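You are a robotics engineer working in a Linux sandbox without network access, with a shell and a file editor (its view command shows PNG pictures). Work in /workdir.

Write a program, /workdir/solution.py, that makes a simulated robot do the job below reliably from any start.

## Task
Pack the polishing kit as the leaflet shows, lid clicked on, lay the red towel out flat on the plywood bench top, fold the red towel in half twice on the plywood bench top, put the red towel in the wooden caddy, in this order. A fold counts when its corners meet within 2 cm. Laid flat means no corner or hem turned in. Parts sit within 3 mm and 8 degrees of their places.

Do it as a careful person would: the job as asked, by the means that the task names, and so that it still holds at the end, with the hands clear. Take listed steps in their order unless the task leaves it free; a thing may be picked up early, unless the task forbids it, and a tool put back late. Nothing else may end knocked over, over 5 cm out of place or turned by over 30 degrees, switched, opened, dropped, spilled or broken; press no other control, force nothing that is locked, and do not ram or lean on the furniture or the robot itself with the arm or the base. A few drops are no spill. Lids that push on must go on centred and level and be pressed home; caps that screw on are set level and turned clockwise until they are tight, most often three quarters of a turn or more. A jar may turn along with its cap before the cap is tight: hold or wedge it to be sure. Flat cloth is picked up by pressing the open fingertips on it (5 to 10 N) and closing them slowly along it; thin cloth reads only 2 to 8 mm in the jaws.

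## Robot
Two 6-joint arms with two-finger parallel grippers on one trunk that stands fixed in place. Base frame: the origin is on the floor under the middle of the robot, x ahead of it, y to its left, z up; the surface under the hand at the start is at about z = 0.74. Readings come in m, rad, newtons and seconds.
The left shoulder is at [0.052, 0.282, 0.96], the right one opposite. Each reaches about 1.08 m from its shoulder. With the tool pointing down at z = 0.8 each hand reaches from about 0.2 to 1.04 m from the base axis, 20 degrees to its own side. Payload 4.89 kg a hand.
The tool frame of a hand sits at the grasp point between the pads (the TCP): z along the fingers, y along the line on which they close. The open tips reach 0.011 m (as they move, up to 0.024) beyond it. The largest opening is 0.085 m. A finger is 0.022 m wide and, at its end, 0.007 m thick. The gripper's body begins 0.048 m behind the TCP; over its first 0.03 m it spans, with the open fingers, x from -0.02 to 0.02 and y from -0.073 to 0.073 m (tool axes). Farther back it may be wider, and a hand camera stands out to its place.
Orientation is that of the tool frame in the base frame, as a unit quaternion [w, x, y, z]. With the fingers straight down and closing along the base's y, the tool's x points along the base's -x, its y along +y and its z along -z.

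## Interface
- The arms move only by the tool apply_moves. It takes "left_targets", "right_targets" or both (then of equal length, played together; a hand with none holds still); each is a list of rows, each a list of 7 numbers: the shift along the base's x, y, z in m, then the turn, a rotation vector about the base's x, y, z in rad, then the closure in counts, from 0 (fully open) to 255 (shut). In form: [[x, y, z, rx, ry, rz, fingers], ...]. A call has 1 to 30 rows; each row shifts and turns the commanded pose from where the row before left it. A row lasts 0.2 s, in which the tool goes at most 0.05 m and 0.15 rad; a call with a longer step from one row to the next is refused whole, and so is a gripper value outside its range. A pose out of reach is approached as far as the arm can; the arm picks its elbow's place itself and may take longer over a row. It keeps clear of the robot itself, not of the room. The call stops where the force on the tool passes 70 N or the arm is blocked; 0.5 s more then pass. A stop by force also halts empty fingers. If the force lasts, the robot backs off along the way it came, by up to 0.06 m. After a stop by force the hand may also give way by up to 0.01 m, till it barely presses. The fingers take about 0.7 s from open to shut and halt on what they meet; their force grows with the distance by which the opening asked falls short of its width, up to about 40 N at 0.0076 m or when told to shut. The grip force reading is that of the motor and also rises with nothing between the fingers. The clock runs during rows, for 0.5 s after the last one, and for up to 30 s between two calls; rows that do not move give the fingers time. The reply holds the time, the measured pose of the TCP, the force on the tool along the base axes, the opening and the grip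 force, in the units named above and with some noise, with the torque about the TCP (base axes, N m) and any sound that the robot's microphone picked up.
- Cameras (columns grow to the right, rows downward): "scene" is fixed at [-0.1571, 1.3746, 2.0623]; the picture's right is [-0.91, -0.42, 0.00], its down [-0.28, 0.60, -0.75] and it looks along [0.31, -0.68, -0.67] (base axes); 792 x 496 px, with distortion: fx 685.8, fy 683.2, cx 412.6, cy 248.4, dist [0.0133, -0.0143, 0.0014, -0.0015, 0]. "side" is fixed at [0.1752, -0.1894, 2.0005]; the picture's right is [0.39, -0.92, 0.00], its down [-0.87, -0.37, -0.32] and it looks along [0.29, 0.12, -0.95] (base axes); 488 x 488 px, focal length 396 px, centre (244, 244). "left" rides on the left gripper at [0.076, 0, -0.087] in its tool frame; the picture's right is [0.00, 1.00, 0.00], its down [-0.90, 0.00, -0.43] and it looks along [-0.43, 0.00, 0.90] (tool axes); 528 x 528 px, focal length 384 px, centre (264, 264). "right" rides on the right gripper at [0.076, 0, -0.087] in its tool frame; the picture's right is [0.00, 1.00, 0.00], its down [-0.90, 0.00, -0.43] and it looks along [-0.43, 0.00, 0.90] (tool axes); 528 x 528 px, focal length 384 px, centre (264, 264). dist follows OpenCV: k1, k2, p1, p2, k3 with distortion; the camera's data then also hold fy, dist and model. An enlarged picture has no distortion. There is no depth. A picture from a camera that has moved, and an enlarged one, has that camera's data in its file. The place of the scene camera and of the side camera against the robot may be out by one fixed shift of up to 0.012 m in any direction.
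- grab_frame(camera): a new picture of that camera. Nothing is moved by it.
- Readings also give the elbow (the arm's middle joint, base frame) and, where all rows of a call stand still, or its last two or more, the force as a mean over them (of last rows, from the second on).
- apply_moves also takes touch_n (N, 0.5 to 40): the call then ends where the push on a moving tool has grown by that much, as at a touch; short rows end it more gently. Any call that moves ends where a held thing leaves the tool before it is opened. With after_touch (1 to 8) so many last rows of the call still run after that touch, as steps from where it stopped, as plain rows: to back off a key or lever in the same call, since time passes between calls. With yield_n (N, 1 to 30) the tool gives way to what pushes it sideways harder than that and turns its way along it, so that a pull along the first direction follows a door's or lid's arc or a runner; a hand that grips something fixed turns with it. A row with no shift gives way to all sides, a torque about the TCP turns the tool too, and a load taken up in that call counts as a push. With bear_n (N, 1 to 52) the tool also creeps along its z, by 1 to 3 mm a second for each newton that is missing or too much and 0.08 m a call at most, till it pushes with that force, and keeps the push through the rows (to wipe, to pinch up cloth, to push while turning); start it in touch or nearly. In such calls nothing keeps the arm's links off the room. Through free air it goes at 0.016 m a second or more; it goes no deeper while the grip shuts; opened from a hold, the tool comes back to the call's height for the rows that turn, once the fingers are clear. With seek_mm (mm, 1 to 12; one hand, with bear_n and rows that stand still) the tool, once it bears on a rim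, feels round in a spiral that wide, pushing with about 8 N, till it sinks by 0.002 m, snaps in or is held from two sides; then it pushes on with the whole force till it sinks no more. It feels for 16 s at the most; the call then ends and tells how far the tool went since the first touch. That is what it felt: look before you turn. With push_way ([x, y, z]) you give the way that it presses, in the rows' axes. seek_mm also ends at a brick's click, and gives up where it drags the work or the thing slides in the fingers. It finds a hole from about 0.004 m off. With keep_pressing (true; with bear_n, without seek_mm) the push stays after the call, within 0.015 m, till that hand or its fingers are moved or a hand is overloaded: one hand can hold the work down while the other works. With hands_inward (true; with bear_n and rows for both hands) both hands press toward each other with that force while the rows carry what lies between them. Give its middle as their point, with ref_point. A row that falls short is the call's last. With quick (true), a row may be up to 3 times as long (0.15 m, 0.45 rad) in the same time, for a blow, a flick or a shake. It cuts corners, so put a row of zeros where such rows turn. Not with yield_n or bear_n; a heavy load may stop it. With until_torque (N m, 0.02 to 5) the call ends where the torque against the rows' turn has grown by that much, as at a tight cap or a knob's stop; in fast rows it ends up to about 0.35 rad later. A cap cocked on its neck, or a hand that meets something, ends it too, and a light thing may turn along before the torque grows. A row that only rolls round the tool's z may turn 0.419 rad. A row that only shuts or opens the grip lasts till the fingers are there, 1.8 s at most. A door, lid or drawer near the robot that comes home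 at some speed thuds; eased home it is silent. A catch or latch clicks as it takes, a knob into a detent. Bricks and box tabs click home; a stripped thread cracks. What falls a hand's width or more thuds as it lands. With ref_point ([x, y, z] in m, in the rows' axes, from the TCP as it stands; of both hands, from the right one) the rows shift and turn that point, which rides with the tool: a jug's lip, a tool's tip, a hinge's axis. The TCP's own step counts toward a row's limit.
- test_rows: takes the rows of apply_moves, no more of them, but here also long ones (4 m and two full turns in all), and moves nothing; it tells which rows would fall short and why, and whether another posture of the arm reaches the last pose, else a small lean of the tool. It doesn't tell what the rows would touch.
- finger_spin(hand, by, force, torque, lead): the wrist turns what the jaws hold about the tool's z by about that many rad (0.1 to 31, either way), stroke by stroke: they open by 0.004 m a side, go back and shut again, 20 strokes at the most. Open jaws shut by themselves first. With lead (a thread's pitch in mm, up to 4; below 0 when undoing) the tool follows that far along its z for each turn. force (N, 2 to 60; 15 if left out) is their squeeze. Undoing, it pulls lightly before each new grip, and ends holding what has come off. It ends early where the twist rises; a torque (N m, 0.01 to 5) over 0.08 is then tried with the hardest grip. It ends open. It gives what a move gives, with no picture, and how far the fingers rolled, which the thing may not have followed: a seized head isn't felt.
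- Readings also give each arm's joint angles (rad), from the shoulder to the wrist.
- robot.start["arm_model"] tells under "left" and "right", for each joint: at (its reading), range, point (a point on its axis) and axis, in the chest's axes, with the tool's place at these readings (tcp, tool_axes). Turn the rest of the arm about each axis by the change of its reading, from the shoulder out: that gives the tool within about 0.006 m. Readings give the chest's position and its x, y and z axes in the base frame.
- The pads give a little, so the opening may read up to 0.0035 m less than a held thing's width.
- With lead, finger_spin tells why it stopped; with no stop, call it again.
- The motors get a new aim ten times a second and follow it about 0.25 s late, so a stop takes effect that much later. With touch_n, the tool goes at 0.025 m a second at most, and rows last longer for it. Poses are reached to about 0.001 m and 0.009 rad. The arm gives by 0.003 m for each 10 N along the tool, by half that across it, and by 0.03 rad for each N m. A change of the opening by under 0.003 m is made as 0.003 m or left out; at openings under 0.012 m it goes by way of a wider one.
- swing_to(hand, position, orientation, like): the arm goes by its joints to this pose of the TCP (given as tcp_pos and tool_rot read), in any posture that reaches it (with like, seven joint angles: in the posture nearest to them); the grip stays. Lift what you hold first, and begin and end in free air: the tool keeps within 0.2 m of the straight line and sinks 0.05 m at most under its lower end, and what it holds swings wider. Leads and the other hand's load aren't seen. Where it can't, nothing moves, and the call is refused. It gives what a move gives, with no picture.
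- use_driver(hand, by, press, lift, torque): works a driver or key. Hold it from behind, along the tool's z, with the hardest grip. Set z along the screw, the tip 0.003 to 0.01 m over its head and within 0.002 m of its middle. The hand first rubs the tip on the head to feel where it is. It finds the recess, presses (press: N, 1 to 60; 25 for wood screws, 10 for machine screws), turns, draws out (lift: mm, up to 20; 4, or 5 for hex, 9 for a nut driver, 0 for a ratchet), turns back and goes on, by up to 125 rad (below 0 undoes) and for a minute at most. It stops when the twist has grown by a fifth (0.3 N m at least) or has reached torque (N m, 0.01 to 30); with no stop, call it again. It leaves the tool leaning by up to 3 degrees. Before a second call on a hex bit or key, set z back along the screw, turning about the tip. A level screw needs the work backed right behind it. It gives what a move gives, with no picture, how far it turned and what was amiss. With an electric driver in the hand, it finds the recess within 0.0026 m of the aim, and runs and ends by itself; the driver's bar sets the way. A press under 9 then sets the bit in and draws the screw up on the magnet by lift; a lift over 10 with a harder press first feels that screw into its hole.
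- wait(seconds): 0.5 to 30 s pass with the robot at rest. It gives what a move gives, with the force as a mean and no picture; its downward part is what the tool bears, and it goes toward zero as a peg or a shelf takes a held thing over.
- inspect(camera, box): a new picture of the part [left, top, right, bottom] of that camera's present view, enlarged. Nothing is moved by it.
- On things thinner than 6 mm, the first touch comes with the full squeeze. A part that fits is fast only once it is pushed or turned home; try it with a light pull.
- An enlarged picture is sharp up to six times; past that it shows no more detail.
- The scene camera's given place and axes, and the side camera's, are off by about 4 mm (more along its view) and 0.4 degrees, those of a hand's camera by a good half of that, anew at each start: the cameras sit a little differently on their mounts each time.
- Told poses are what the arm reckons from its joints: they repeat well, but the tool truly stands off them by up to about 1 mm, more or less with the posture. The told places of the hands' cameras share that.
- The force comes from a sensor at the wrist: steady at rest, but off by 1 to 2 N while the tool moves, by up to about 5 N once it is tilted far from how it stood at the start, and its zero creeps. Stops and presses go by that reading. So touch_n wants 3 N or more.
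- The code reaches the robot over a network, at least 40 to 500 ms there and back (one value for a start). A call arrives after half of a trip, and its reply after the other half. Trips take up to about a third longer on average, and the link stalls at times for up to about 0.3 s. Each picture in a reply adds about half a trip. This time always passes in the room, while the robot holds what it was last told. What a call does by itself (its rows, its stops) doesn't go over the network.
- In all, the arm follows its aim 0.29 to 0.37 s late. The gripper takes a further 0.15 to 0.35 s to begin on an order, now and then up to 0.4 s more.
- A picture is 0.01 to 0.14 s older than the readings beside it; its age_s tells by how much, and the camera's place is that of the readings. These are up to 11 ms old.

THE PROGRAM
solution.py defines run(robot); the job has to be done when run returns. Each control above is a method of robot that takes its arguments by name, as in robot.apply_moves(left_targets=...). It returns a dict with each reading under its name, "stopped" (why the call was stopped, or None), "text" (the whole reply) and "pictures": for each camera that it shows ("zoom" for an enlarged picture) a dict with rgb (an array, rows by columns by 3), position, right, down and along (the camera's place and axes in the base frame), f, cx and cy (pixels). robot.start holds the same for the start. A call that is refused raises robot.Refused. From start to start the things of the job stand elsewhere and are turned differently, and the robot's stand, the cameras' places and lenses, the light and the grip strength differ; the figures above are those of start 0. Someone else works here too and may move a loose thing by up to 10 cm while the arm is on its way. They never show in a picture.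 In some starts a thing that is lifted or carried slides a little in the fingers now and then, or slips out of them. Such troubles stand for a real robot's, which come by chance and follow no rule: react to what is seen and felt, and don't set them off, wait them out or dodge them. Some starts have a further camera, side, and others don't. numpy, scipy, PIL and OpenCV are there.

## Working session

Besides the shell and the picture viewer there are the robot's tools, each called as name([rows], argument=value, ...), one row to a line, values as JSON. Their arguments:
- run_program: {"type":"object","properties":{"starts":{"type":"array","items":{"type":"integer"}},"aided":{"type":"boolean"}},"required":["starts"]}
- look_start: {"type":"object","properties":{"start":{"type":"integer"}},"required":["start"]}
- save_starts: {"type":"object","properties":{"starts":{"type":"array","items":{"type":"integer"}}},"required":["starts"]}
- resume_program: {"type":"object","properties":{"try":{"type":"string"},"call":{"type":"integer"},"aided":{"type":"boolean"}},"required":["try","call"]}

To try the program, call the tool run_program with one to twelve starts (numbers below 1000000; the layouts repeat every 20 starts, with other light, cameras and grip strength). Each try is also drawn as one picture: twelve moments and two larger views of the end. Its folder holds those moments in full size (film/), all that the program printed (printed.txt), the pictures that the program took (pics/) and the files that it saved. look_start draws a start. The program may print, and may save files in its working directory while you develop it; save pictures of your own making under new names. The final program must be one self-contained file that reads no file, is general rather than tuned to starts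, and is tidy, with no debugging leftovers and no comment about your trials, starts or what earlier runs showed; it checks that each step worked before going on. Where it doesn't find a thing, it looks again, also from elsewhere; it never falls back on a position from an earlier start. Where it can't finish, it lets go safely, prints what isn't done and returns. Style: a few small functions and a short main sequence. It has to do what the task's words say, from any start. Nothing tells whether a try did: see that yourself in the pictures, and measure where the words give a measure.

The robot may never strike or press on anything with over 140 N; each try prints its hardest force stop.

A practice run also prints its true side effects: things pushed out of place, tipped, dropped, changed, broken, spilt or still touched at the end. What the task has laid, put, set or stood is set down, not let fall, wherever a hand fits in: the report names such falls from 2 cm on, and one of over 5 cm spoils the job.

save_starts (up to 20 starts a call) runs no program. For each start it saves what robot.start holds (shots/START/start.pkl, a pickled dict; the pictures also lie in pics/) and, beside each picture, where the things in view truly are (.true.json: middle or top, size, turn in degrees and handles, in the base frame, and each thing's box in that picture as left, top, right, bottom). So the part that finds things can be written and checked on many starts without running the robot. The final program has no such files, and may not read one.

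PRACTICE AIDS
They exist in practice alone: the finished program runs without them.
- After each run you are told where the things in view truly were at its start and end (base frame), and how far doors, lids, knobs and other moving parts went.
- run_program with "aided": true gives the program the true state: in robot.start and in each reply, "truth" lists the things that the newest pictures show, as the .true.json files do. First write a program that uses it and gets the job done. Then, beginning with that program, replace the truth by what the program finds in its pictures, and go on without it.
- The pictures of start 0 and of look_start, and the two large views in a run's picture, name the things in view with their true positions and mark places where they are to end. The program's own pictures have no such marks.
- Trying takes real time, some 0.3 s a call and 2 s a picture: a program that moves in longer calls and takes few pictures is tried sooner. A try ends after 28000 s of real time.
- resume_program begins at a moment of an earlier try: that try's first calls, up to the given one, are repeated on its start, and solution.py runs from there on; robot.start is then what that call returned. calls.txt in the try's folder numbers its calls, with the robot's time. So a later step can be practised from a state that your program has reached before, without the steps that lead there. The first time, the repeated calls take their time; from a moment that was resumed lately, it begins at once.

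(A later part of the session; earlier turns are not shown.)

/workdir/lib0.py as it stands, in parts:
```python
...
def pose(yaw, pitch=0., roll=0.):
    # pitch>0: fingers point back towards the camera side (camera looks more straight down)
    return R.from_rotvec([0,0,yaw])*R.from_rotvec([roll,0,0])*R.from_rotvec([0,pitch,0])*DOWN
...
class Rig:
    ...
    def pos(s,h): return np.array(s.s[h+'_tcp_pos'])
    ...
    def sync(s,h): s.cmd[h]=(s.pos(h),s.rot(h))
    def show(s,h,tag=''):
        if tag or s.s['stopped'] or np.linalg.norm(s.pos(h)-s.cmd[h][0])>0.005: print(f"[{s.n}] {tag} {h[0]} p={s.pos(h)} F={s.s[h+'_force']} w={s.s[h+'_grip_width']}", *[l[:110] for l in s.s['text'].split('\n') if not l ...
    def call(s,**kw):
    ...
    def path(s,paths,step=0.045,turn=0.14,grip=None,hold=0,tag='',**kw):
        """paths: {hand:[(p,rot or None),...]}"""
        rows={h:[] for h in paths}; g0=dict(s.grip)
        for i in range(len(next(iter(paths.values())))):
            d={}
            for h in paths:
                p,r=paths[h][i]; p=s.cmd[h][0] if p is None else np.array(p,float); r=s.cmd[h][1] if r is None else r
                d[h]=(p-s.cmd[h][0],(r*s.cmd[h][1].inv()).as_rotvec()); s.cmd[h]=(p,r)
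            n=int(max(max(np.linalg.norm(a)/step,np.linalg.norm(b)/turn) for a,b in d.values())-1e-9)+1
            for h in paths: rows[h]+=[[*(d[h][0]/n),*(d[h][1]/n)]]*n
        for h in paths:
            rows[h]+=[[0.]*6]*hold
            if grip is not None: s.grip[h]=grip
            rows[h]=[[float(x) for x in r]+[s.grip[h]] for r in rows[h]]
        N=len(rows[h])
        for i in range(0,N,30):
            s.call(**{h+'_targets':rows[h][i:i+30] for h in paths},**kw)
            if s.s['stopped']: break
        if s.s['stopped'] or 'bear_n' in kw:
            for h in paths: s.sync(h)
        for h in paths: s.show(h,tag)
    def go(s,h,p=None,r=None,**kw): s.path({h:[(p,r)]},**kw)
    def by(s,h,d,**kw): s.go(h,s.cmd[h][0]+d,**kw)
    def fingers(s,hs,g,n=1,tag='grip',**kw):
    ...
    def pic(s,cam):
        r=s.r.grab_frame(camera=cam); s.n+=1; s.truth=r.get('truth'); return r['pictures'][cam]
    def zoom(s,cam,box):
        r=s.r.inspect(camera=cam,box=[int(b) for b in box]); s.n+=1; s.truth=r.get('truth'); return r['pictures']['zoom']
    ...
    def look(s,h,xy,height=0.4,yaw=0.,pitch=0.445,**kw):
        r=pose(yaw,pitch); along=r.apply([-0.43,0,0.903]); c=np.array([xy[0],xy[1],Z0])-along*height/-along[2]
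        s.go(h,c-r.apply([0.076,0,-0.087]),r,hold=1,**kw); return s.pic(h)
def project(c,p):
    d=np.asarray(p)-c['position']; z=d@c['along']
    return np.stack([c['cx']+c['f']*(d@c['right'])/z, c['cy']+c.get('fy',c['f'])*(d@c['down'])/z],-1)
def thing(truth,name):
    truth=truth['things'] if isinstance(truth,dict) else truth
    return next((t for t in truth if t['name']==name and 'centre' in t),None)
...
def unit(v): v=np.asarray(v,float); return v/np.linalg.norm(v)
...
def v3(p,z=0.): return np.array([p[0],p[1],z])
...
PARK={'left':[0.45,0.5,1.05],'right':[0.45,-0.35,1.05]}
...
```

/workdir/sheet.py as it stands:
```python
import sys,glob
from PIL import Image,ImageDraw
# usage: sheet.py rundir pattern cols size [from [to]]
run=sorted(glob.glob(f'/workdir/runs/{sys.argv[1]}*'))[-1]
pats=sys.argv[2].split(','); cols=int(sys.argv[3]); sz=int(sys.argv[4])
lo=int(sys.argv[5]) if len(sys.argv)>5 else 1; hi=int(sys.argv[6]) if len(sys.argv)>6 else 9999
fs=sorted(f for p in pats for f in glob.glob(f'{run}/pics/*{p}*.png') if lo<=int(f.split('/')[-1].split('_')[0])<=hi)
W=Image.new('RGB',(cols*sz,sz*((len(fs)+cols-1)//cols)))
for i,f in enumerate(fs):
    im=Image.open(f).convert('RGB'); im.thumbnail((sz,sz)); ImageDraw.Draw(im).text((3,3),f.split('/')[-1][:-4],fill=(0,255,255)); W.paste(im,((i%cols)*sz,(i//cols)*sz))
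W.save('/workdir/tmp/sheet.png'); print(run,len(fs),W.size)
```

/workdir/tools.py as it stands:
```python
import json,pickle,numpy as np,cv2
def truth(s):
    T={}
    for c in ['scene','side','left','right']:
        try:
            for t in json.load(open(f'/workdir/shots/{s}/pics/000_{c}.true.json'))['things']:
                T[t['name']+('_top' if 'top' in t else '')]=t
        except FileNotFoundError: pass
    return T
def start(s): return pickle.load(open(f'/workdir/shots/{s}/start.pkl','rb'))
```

View /workdir/tmp/sheet.png

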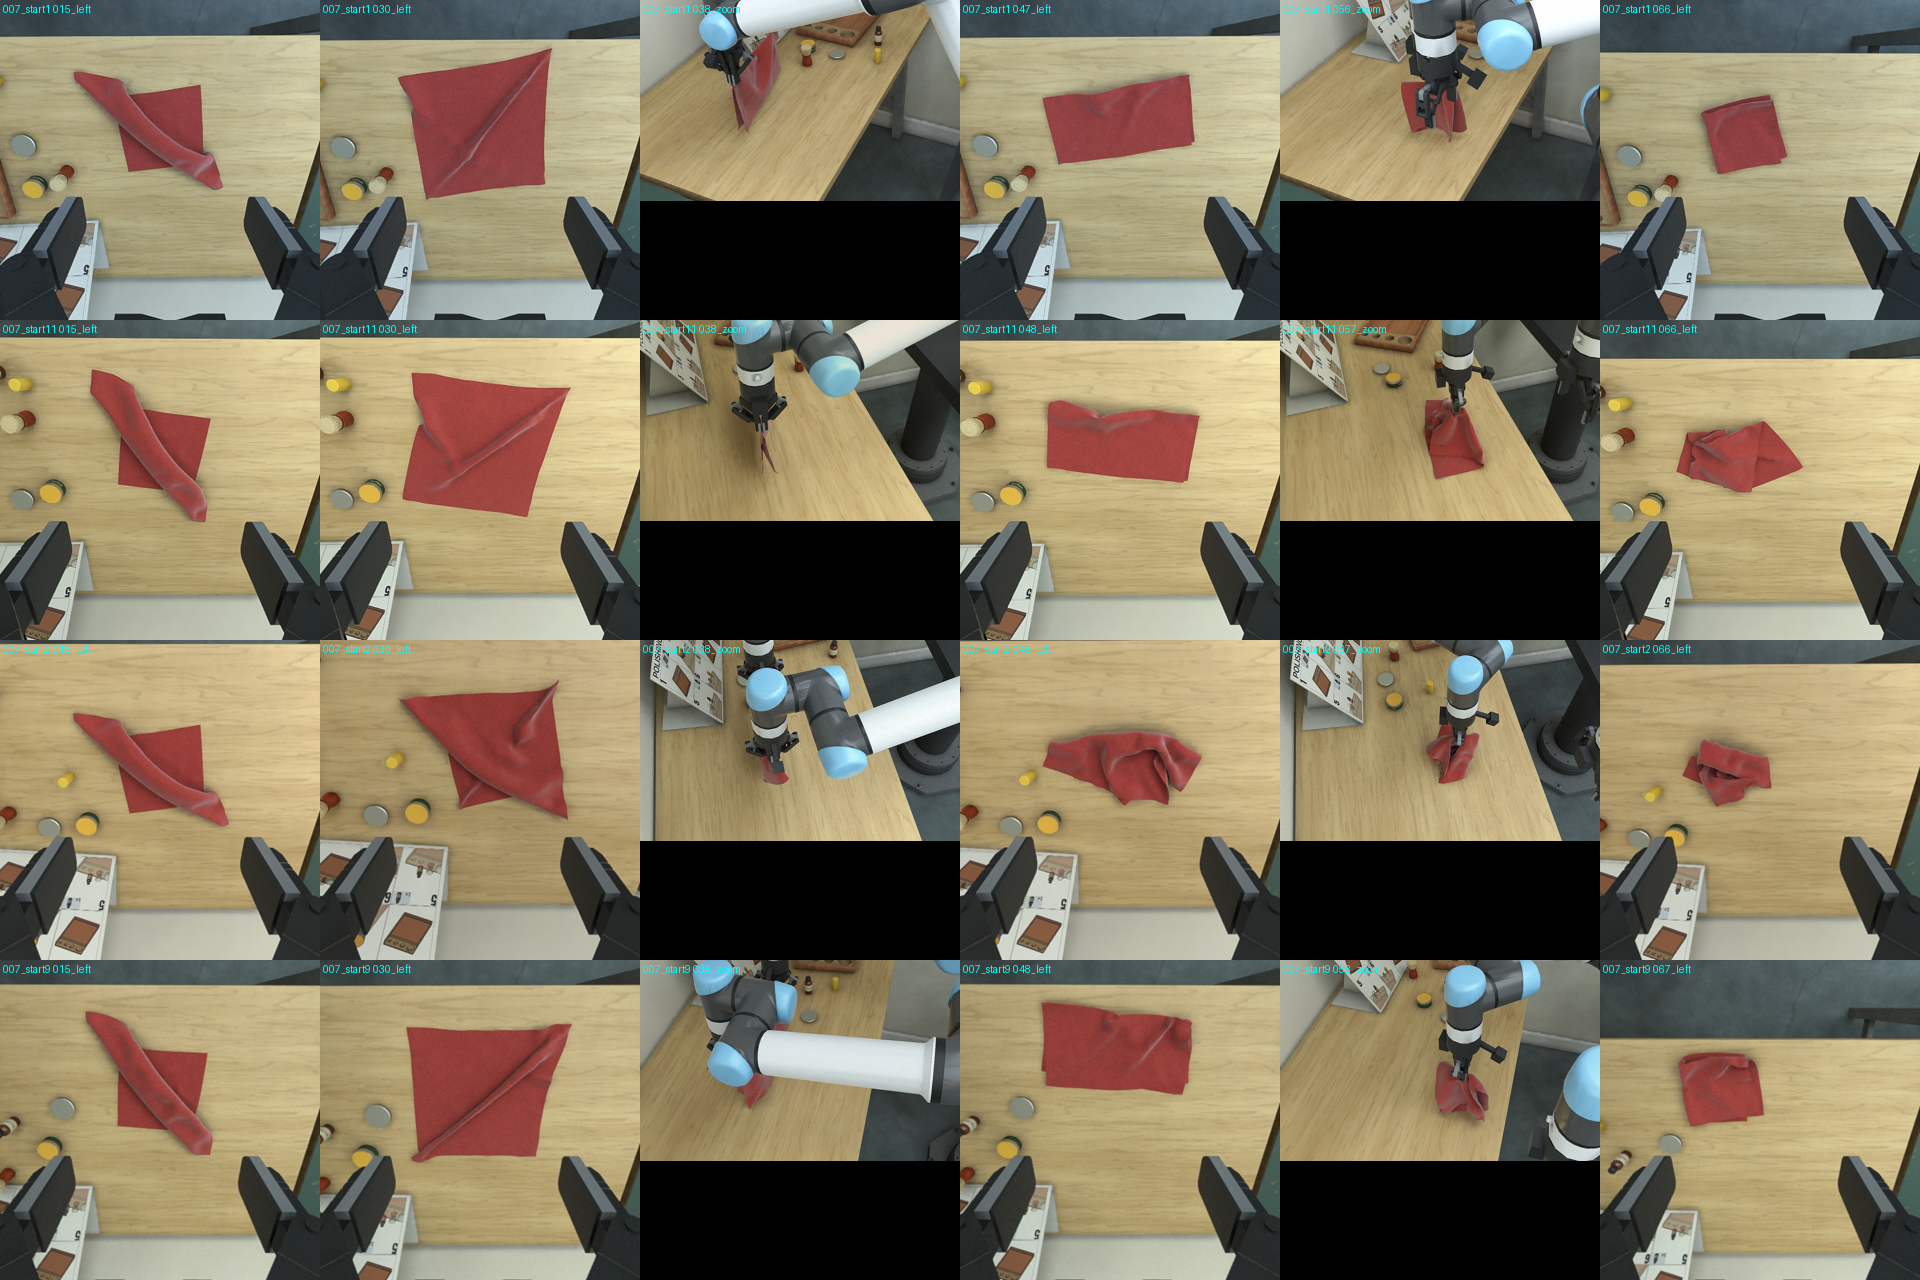

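```bash
cd /workdir
python3 - <<'EOF'
from tools import *
from scipy.spatial.transform import Rotation as R
am=start(0)['arm_model']
def fk(h,q):
    m=am[h]; p=np.array(m['tcp']); A=np.array(m['tool_axes']).T; pts=[np.array(x) for x in m['point']]
    for j in range(6,-1,-1):
        r=R.from_rotvec(np.array(m['axis'][j])*(q[j]-m['at'][j])); o=np.array(m['point'][j])
        p=o+r.apply(p-o); A=r.as_matrix()@A
        for k in range(j+1,7): pts[k]=o+r.apply(pts[k]-o)
    return p+[0,0,0.96],A,np.array(pts)+[0,0,0.96]
for h in am:
    q=np.array(am[h]['at']); 
    for j in (0,6):
        q2=q.copy(); q2[j]+=0.1; p,A,_=fk(h,q2); print(h,j,p.round(3),'yaw',np.arctan2(-A[1,0],-A[0,0]).round(3))
    P=np.array(am[h]['point']); ax=np.array(am[h]['axis'][1])
    f=lambda v:np.linalg.norm(v-ax*(v@ax))
    print(f(P[3]-P[1]),f(P[4]-P[3]),(np.array(am[h]['tcp'])-P[0])@ax)
EOF
python3 - <<'EOF'
s=open('/workdir/lib0.py').read()
s=s.replace("        rows={h:[] for h in paths}; g0=dict(s.grip)\n","        rows={h:[] for h in paths}\n        for h in paths: s.sync(h)\n")
s=s.replace("""    def by(s,h,d,**kw): s.go(h,s.cmd[h][0]+d,**kw)""","""    def by(s,h,d,**kw): s.go(h,s.pos(h)+d,**kw)
    def exact(s,h,p,r,**kw):
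        s.go(h,p,r,hold=1,**kw)
        for _ in range(2):
            if np.linalg.norm(s.pos(h)-p)>0.0003: s.go(h,p,r,hold=1)""")
s=s.replace("if not l.startswith(('left','right','chest','time'))","if not l.startswith(('left','right','chest','time','stops so'))")
s+='''
def stretch(h,p,r):
    "distance from shoulder to wrist 1; at most 0.817"
    sg=1 if h=='left' else -1
    z=r.apply([0,0,1]); w=np.asarray(p)-0.242*z-[0.06,0.42*sg,0.96]
    a=np.arctan2(w[1],w[0])+sg*np.arcsin(min(1,0.134/np.hypot(w[0],w[1])))
    n=np.array([-np.sin(a),np.cos(a),0]); ax=unit(np.cross(z,n))
    q=w-0.1*ax; return np.linalg.norm(q-n*(q@n))
'''
open('/workdir/lib0.py','w').write(s)
EOF
cat > exp.py <<'EOF'
def run(robot):
    g=Rig(robot); T=robot.start['truth']
    c=thing(T,'wooden caddy'); a=np.radians(c['yaw']); ux=np.array([np.cos(a),np.sin(a)]); uy=np.array([-ux[1],ux[0]]); cc=np.array(c['centre'][:2])
    g.go('left',PARK['left'],pose(0))
    g.look('right',cc+[0.05,0.1],0.5,pitch=0.)
    b=cc+uy*0.11
    g.look('right',b,0.27,pitch=0.3); g.zoom('right',[100,150,428,378])
    for name in ['wax tin','tin lid','round waxing brush','phial of polish','carnauba stick']:
        p=np.array(thing(T,name)['centre'])
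        g.go('right',p+[0,0,0.11],pose(0),hold=2); k=g.pic('right'); u,v=project(k,p); g.zoom('right',[u-100,v-100,u+100,v+100])
    g.go('right',v3(b,0.9),pose(0),grip=255)
    for q,tag in ((b+uy*0.028+ux*0.05,'block'),(cc-uy*0.03,'floor'),(cc+ux*0.16*np.sign(ux[1])-uy*0.05,'bench')):
        g.go('right',v3(q,0.85)); g.go('right',v3(q,0.80)); g.go('right',v3(q,0.755),touch_n=3,step=0.003,tag=tag); g.go('right',v3(q,0.85))
EOF
cat lib0.py exp.py > solution.py
```

```text
left 0 [0.648 0.19  1.058] yaw -0.1
left 6 [0.668 0.25  1.058] yaw 0.1
0.4249895189959189 0.3919548568596386 -0.13396089
right 0 [ 0.627 -0.258  1.045] yaw 0.1
right 6 [ 0.641 -0.316  1.045] yaw -0.1
0.42503900718646814 0.391990752287331 0.13402349999999996
```

run_program(starts=[0], aided=true)

```text
start 0: the program ran to its end; ended at 34 s after 34 calls; force stops 1, the hardest at 70 N; side effects: none; picture: runs/008_start0/film.png
truly, at the start (base frame, m): wooden caddy middle [0.595, -0.324, 0.755], turned -96.0 degrees; wax tin middle [0.707, -0.134, 0.755], turned -45.0 degrees; round waxing brush middle [0.563, -0.15, 0.776], turned -95.0 degrees; phial of polish middle [0.395, -0.145, 0.776], turned -18.0 degrees; carnauba stick middle [0.437, -0.082, 0.765], turned 133.0 degrees; tin lid middle [0.604, -0.01, 0.745], turned 83.0 degrees; red towel middle [0.523, 0.196, 0.744], its own corners [[0.484, 0.167, 0.742], [0.386, 0.011, 0.741], [0.522, 0.238, 0.742], [0.672, 0.373, 0.741]], 68% lying open; plywood bench top top [0.69, 0.015, 0.74], turned -90.0 degrees; wooden caddy top [0.559, -0.32, 0.745], turned -96.0 degrees; leaflet middle [0.907, -0.102, 0.873], turned -88.0 degrees
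truly, at the end (base frame, m): wooden caddy middle [0.595, -0.324, 0.755], turned -96.0 degrees; wax tin middle [0.707, -0.134, 0.755], turned -45.0 degrees; round waxing brush middle [0.563, -0.15, 0.776], turned -95.0 degrees; phial of polish middle [0.395, -0.145, 0.776], turned -18.0 degrees; carnauba stick middle [0.437, -0.082, 0.765], turned 133.0 degrees; tin lid middle [0.604, -0.01, 0.745], turned 83.0 degrees; red towel middle [0.523, 0.196, 0.744], its own corners [[0.484, 0.167, 0.742], [0.386, 0.011, 0.741], [0.522, 0.238, 0.742], [0.672, 0.373, 0.741]], 68% lying open; plywood bench top top [0.69, 0.015, 0.74], turned -90.0 degrees; wooden caddy top [0.559, -0.32, 0.745], turned -96.0 degrees; leaflet middle [0.907, -0.102, 0.873], turned -88.0 degrees
[25] block r p=[ 0.7266 -0.3881  0.7914] F=[0.4, 0.3, 0.7] w=0.0
[29] floor r p=[ 0.5655 -0.3212  0.769 ] F=[-0.2, -0.3, -0.6] w=0.0
[32]  r p=[ 0.5618 -0.1596  0.8362] F=[-1.2, -0.5, 3.5] w=0.0 stopped in row 2 (right hand): the force on the tool passed its limit at 70 N (the readings are from after the
[33] bench r p=[ 0.5618 -0.1597  0.8361] F=[0.2, -0.1, 0.2] w=0.0
```

```bash
cd /workdir; python3 sheet.py 008 right,zoom 4 450
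```

```text
/workdir/runs/008_start0 13 (1800, 1800)
```

View /workdir/tmp/sheet.png

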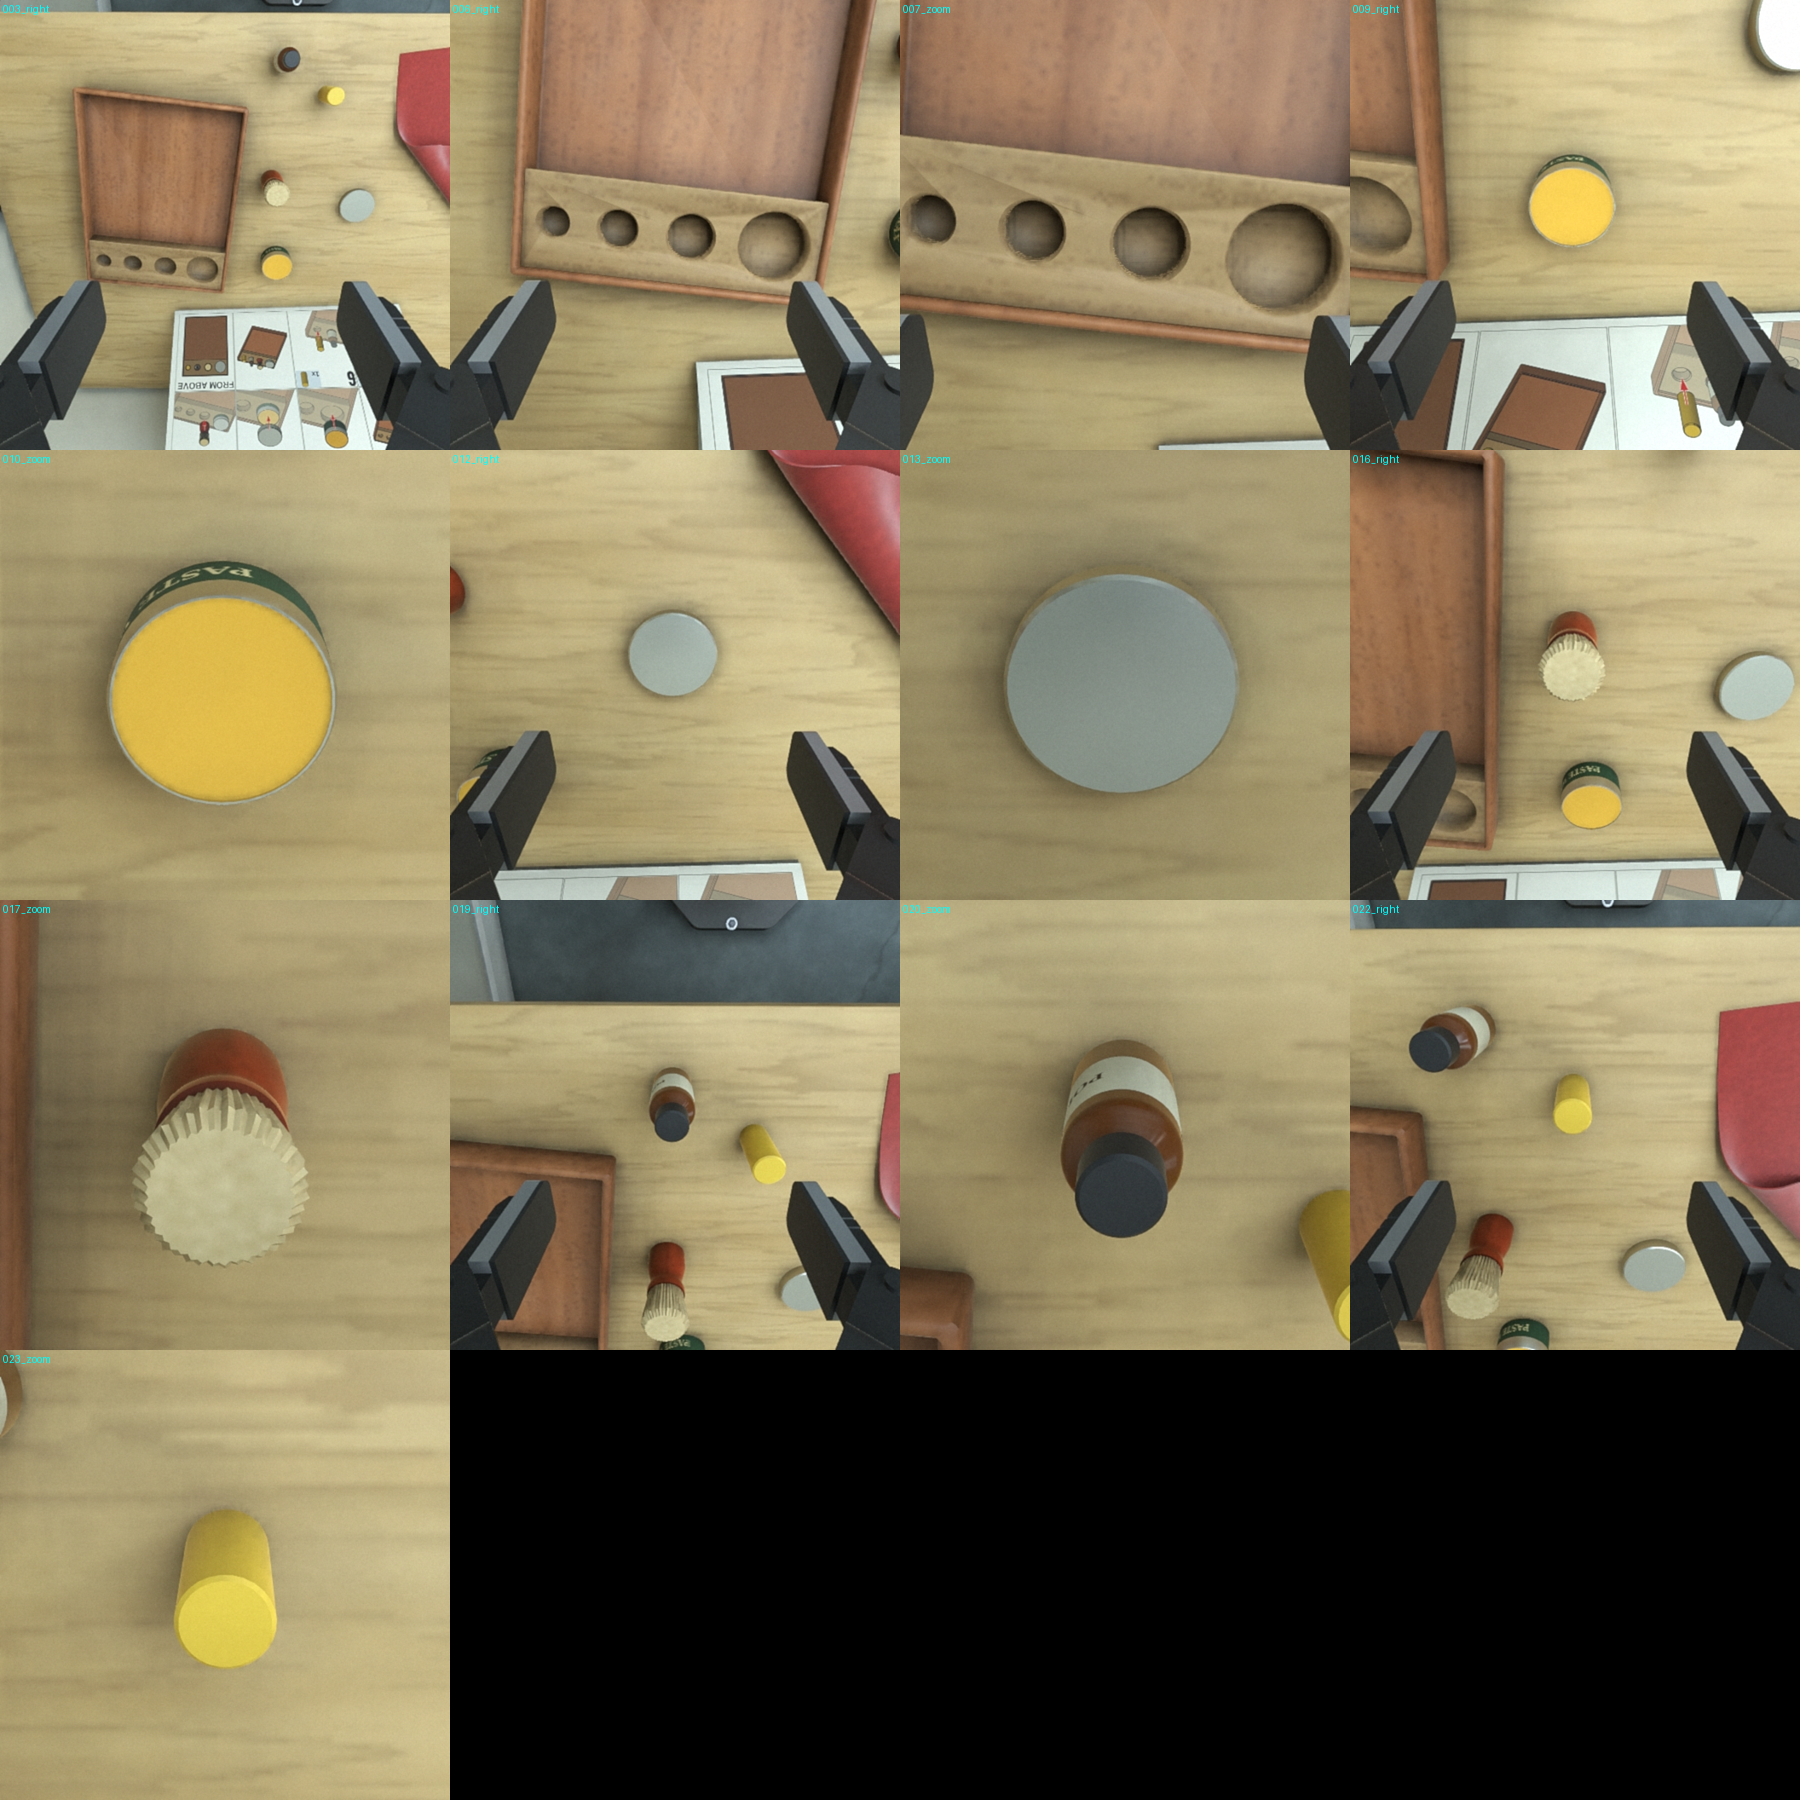

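```bash
cd /workdir; cat >> tools.py <<'EOF'
import glob
from PIL import Image
def load(path):
    c=json.load(open(path[:-4]+'.json')); c={k:(np.array(v) if isinstance(v,list) else v) for k,v in c.items()}
    c['rgb']=np.array(Image.open(path).convert('RGB')); return c
def pics(run,pat=''): return sorted(glob.glob(f'/workdir/runs/{run}*/pics/*{pat}*.png'))
def project(c,p):
    d=np.asarray(p)-c['position']; z=d@c['along']
    return np.stack([c['cx']+c['f']*(d@c['right'])/z, c['cy']+c.get('fy',c['f'])*(d@c['down'])/z],-1)
def rect(c,o,ux,uy,nx,ny,res,z):
    X,Y=np.meshgrid((np.arange(nx)-nx/2)*res,(np.arange(ny)-ny/2)*res)
    P=np.asarray(o)[:2]+X[...,None]*ux+Y[...,None]*uy; P=np.dstack([P,np.full(X.shape,z)])
    uv=project(c,P).astype(np.float32)-0.5
    return cv2.remap(c['rgb'],uv[...,0],uv[...,1],cv2.INTER_LINEAR)
def save(name,im): Image.fromarray(im).save('/workdir/tmp/'+name)
EOF
python3 - <<'EOF'
from tools import *
c=load('runs/008_start0/pics/006_right.png')
a=np.radians(-96); ux=np.array([np.cos(a),np.sin(a)]); uy=np.array([-ux[1],ux[0]])
im=rect(c,np.array([0.595,-0.324])+0.11*uy,ux,-uy,1300,560,0.0002,0.767)
for i in range(0,1300,50): cv2.line(im,(i,0),(i,12),(0,0,255),1); cv2.putText(im,str(int((i-650)/5)),(i-10,26),0,0.35,(0,0,255))
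for j in range(30,560,50): cv2.line(im,(0,j),(12,j),(0,0,255),1); cv2.putText(im,str(int(110-(j-280)/5)),(14,j+4),0,0.35,(0,0,255))
save('r.png',im)
EOF
```

```text
(no output)
```

View /workdir/tmp/r.png

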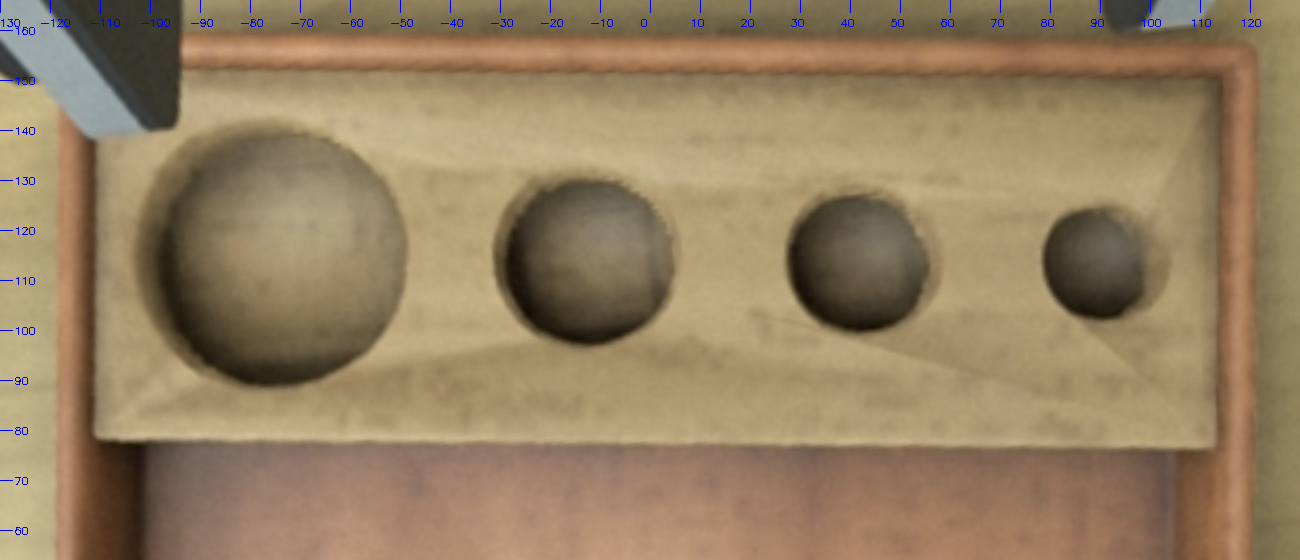

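save_starts(starts=[20,21,22,23,24,25,26,27,28,29,30,31,32,33,34,35,36,37,38,39])

```text
shots/20: start.pkl, pics/000_scene.true.json, pics/000_right.true.json, pics/000_left.true.json, pics/000_side.true.json
shots/21: start.pkl, pics/000_scene.true.json, pics/000_right.true.json, pics/000_left.true.json, pics/000_side.true.json
shots/22: start.pkl, pics/000_scene.true.json, pics/000_right.true.json, pics/000_left.true.json, pics/000_side.true.json
shots/23: start.pkl, pics/000_scene.true.json, pics/000_right.true.json, pics/000_left.true.json, pics/000_side.true.json
shots/24: start.pkl, pics/000_scene.true.json, pics/000_right.true.json, pics/000_left.true.json, pics/000_side.true.json
shots/25: start.pkl, pics/000_scene.true.json, pics/000_right.true.json, pics/000_left.true.json, pics/000_side.true.json
shots/26: start.pkl, pics/000_scene.true.json, pics/000_right.true.json, pics/000_left.true.json, pics/000_side.true.json
shots/27: start.pkl, pics/000_scene.true.json, pics/000_right.true.json, pics/000_left.true.json, pics/000_side.true.json
shots/28: start.pkl, pics/000_scene.true.json, pics/000_right.true.json, pics/000_left.true.json, pics/000_side.true.json
shots/29: start.pkl, pics/000_scene.true.json, pics/000_right.true.json, pics/000_left.true.json, pics/000_side.true.json
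shots/30: start.pkl, pics/000_scene.true.json, pics/000_right.true.json, pics/000_left.true.json, pics/000_side.true.json
shots/31: start.pkl, pics/000_scene.true.json, pics/000_right.true.json, pics/000_left.true.json, pics/000_side.true.json
shots/32: start.pkl, pics/000_scene.true.json, pics/000_right.true.json, pics/000_left.true.json, pics/000_side.true.json
shots/33: start.pkl, pics/000_scene.true.json, pics/000_right.true.json, pics/000_left.true.json, pics/000_side.true.json
shots/34: start.pkl, pics/000_scene.true.json, pics/000_right.true.json, pics/000_left.true.json, pics/000_side.true.json
shots/35: start.pkl, pics/000_scene.true.json, pics/000_right.true.json, pics/000_left.true.json, pics/000_side.true.json
shots/36: start.pkl, pics/000_scene.true.json, pics/000_right.true.json, pics/000_left.true.json, pics/000_side.true.json
shots/37: start.pkl, pics/000_scene.true.json, pics/000_right.true.json, pics/000_left.true.json, pics/000_side.true.json
shots/38: start.pkl, pics/000_scene.true.json, pics/000_right.true.json, pics/000_left.true.json, pics/000_side.true.json
shots/39: start.pkl, pics/000_scene.true.json, pics/000_right.true.json, pics/000_left.true.json, pics/000_side.true.json
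```

save_starts(starts=[40,41,42,43,44,45,46,47,48,49,50,51,52,53,54,55,56,57,58,59])

```text
shots/40: start.pkl, pics/000_scene.true.json, pics/000_right.true.json, pics/000_left.true.json, pics/000_side.true.json
shots/41: start.pkl, pics/000_scene.true.json, pics/000_right.true.json, pics/000_left.true.json, pics/000_side.true.json
shots/42: start.pkl, pics/000_scene.true.json, pics/000_right.true.json, pics/000_left.true.json, pics/000_side.true.json
shots/43: start.pkl, pics/000_scene.true.json, pics/000_right.true.json, pics/000_left.true.json, pics/000_side.true.json
shots/44: start.pkl, pics/000_scene.true.json, pics/000_right.true.json, pics/000_left.true.json, pics/000_side.true.json
shots/45: start.pkl, pics/000_scene.true.json, pics/000_right.true.json, pics/000_left.true.json, pics/000_side.true.json
shots/46: start.pkl, pics/000_scene.true.json, pics/000_right.true.json, pics/000_left.true.json, pics/000_side.true.json
shots/47: start.pkl, pics/000_scene.true.json, pics/000_right.true.json, pics/000_left.true.json, pics/000_side.true.json
shots/48: start.pkl, pics/000_scene.true.json, pics/000_right.true.json, pics/000_left.true.json, pics/000_side.true.json
shots/49: start.pkl, pics/000_scene.true.json, pics/000_right.true.json, pics/000_left.true.json, pics/000_side.true.json
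shots/50: start.pkl, pics/000_scene.true.json, pics/000_right.true.json, pics/000_left.true.json, pics/000_side.true.json
shots/51: start.pkl, pics/000_scene.true.json, pics/000_right.true.json, pics/000_left.true.json, pics/000_side.true.json
shots/52: start.pkl, pics/000_scene.true.json, pics/000_right.true.json, pics/000_left.true.json, pics/000_side.true.json
shots/53: start.pkl, pics/000_scene.true.json, pics/000_right.true.json, pics/000_left.true.json, pics/000_side.true.json
shots/54: start.pkl, pics/000_scene.true.json, pics/000_right.true.json, pics/000_left.true.json, pics/000_side.true.json
shots/55: start.pkl, pics/000_scene.true.json, pics/000_right.true.json, pics/000_left.true.json, pics/000_side.true.json
shots/56: start.pkl, pics/000_scene.true.json, pics/000_right.true.json, pics/000_left.true.json, pics/000_side.true.json
shots/57: start.pkl, pics/000_scene.true.json, pics/000_right.true.json, pics/000_left.true.json, pics/000_side.true.json
shots/58: start.pkl, pics/000_scene.true.json, pics/000_right.true.json, pics/000_left.true.json, pics/000_side.true.json
shots/59: start.pkl, pics/000_scene.true.json, pics/000_right.true.json, pics/000_left.true.json, pics/000_side.true.json
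```

```bash
cd /workdir
python3 - <<'EOF'
from tools import *
W=np.zeros((6*200,10*200,3),np.uint8)
for s in range(60):
    W[(s//10)*200:(s//10+1)*200,(s%10)*200:(s%10+1)*200]=cv2.resize(start(s)['pictures']['right']['rgb'],(200,200),interpolation=cv2.INTER_AREA)
save('r.png',W)
for s in (0,20,40,5,25,45): print(s,start(s)['right_tcp_pos'],list(start(s)['pictures']),truth(s)['wooden caddy']['centre'],truth(s)['red towel']['own_corners'][0])
EOF
```

```text
0 [0.6407, -0.3155, 1.045] ['scene', 'right', 'left', 'side'] [0.595, -0.324, 0.755] [0.484, 0.167, 0.742]
20 [0.6505, -0.3669, 1.018] ['scene', 'right', 'left', 'side'] [0.595, -0.324, 0.755] [0.484, 0.167, 0.742]
40 [0.5593, -0.3552, 0.9992] ['scene', 'right', 'left', 'side'] [0.595, -0.324, 0.755] [0.484, 0.167, 0.742]
5 [0.5099, -0.4362, 1.0336] ['scene', 'right', 'left', 'side'] [0.76, -0.482, 0.755] [0.722, 0.077, 0.742]
25 [0.5662, -0.4131, 1.0645] ['scene', 'right', 'left', 'side'] [0.76, -0.482, 0.755] [0.722, 0.076, 0.742]
45 [0.5555, -0.3862, 1.0503] ['scene', 'right', 'left', 'side'] [0.76, -0.482, 0.755] [0.722, 0.077, 0.742]
```

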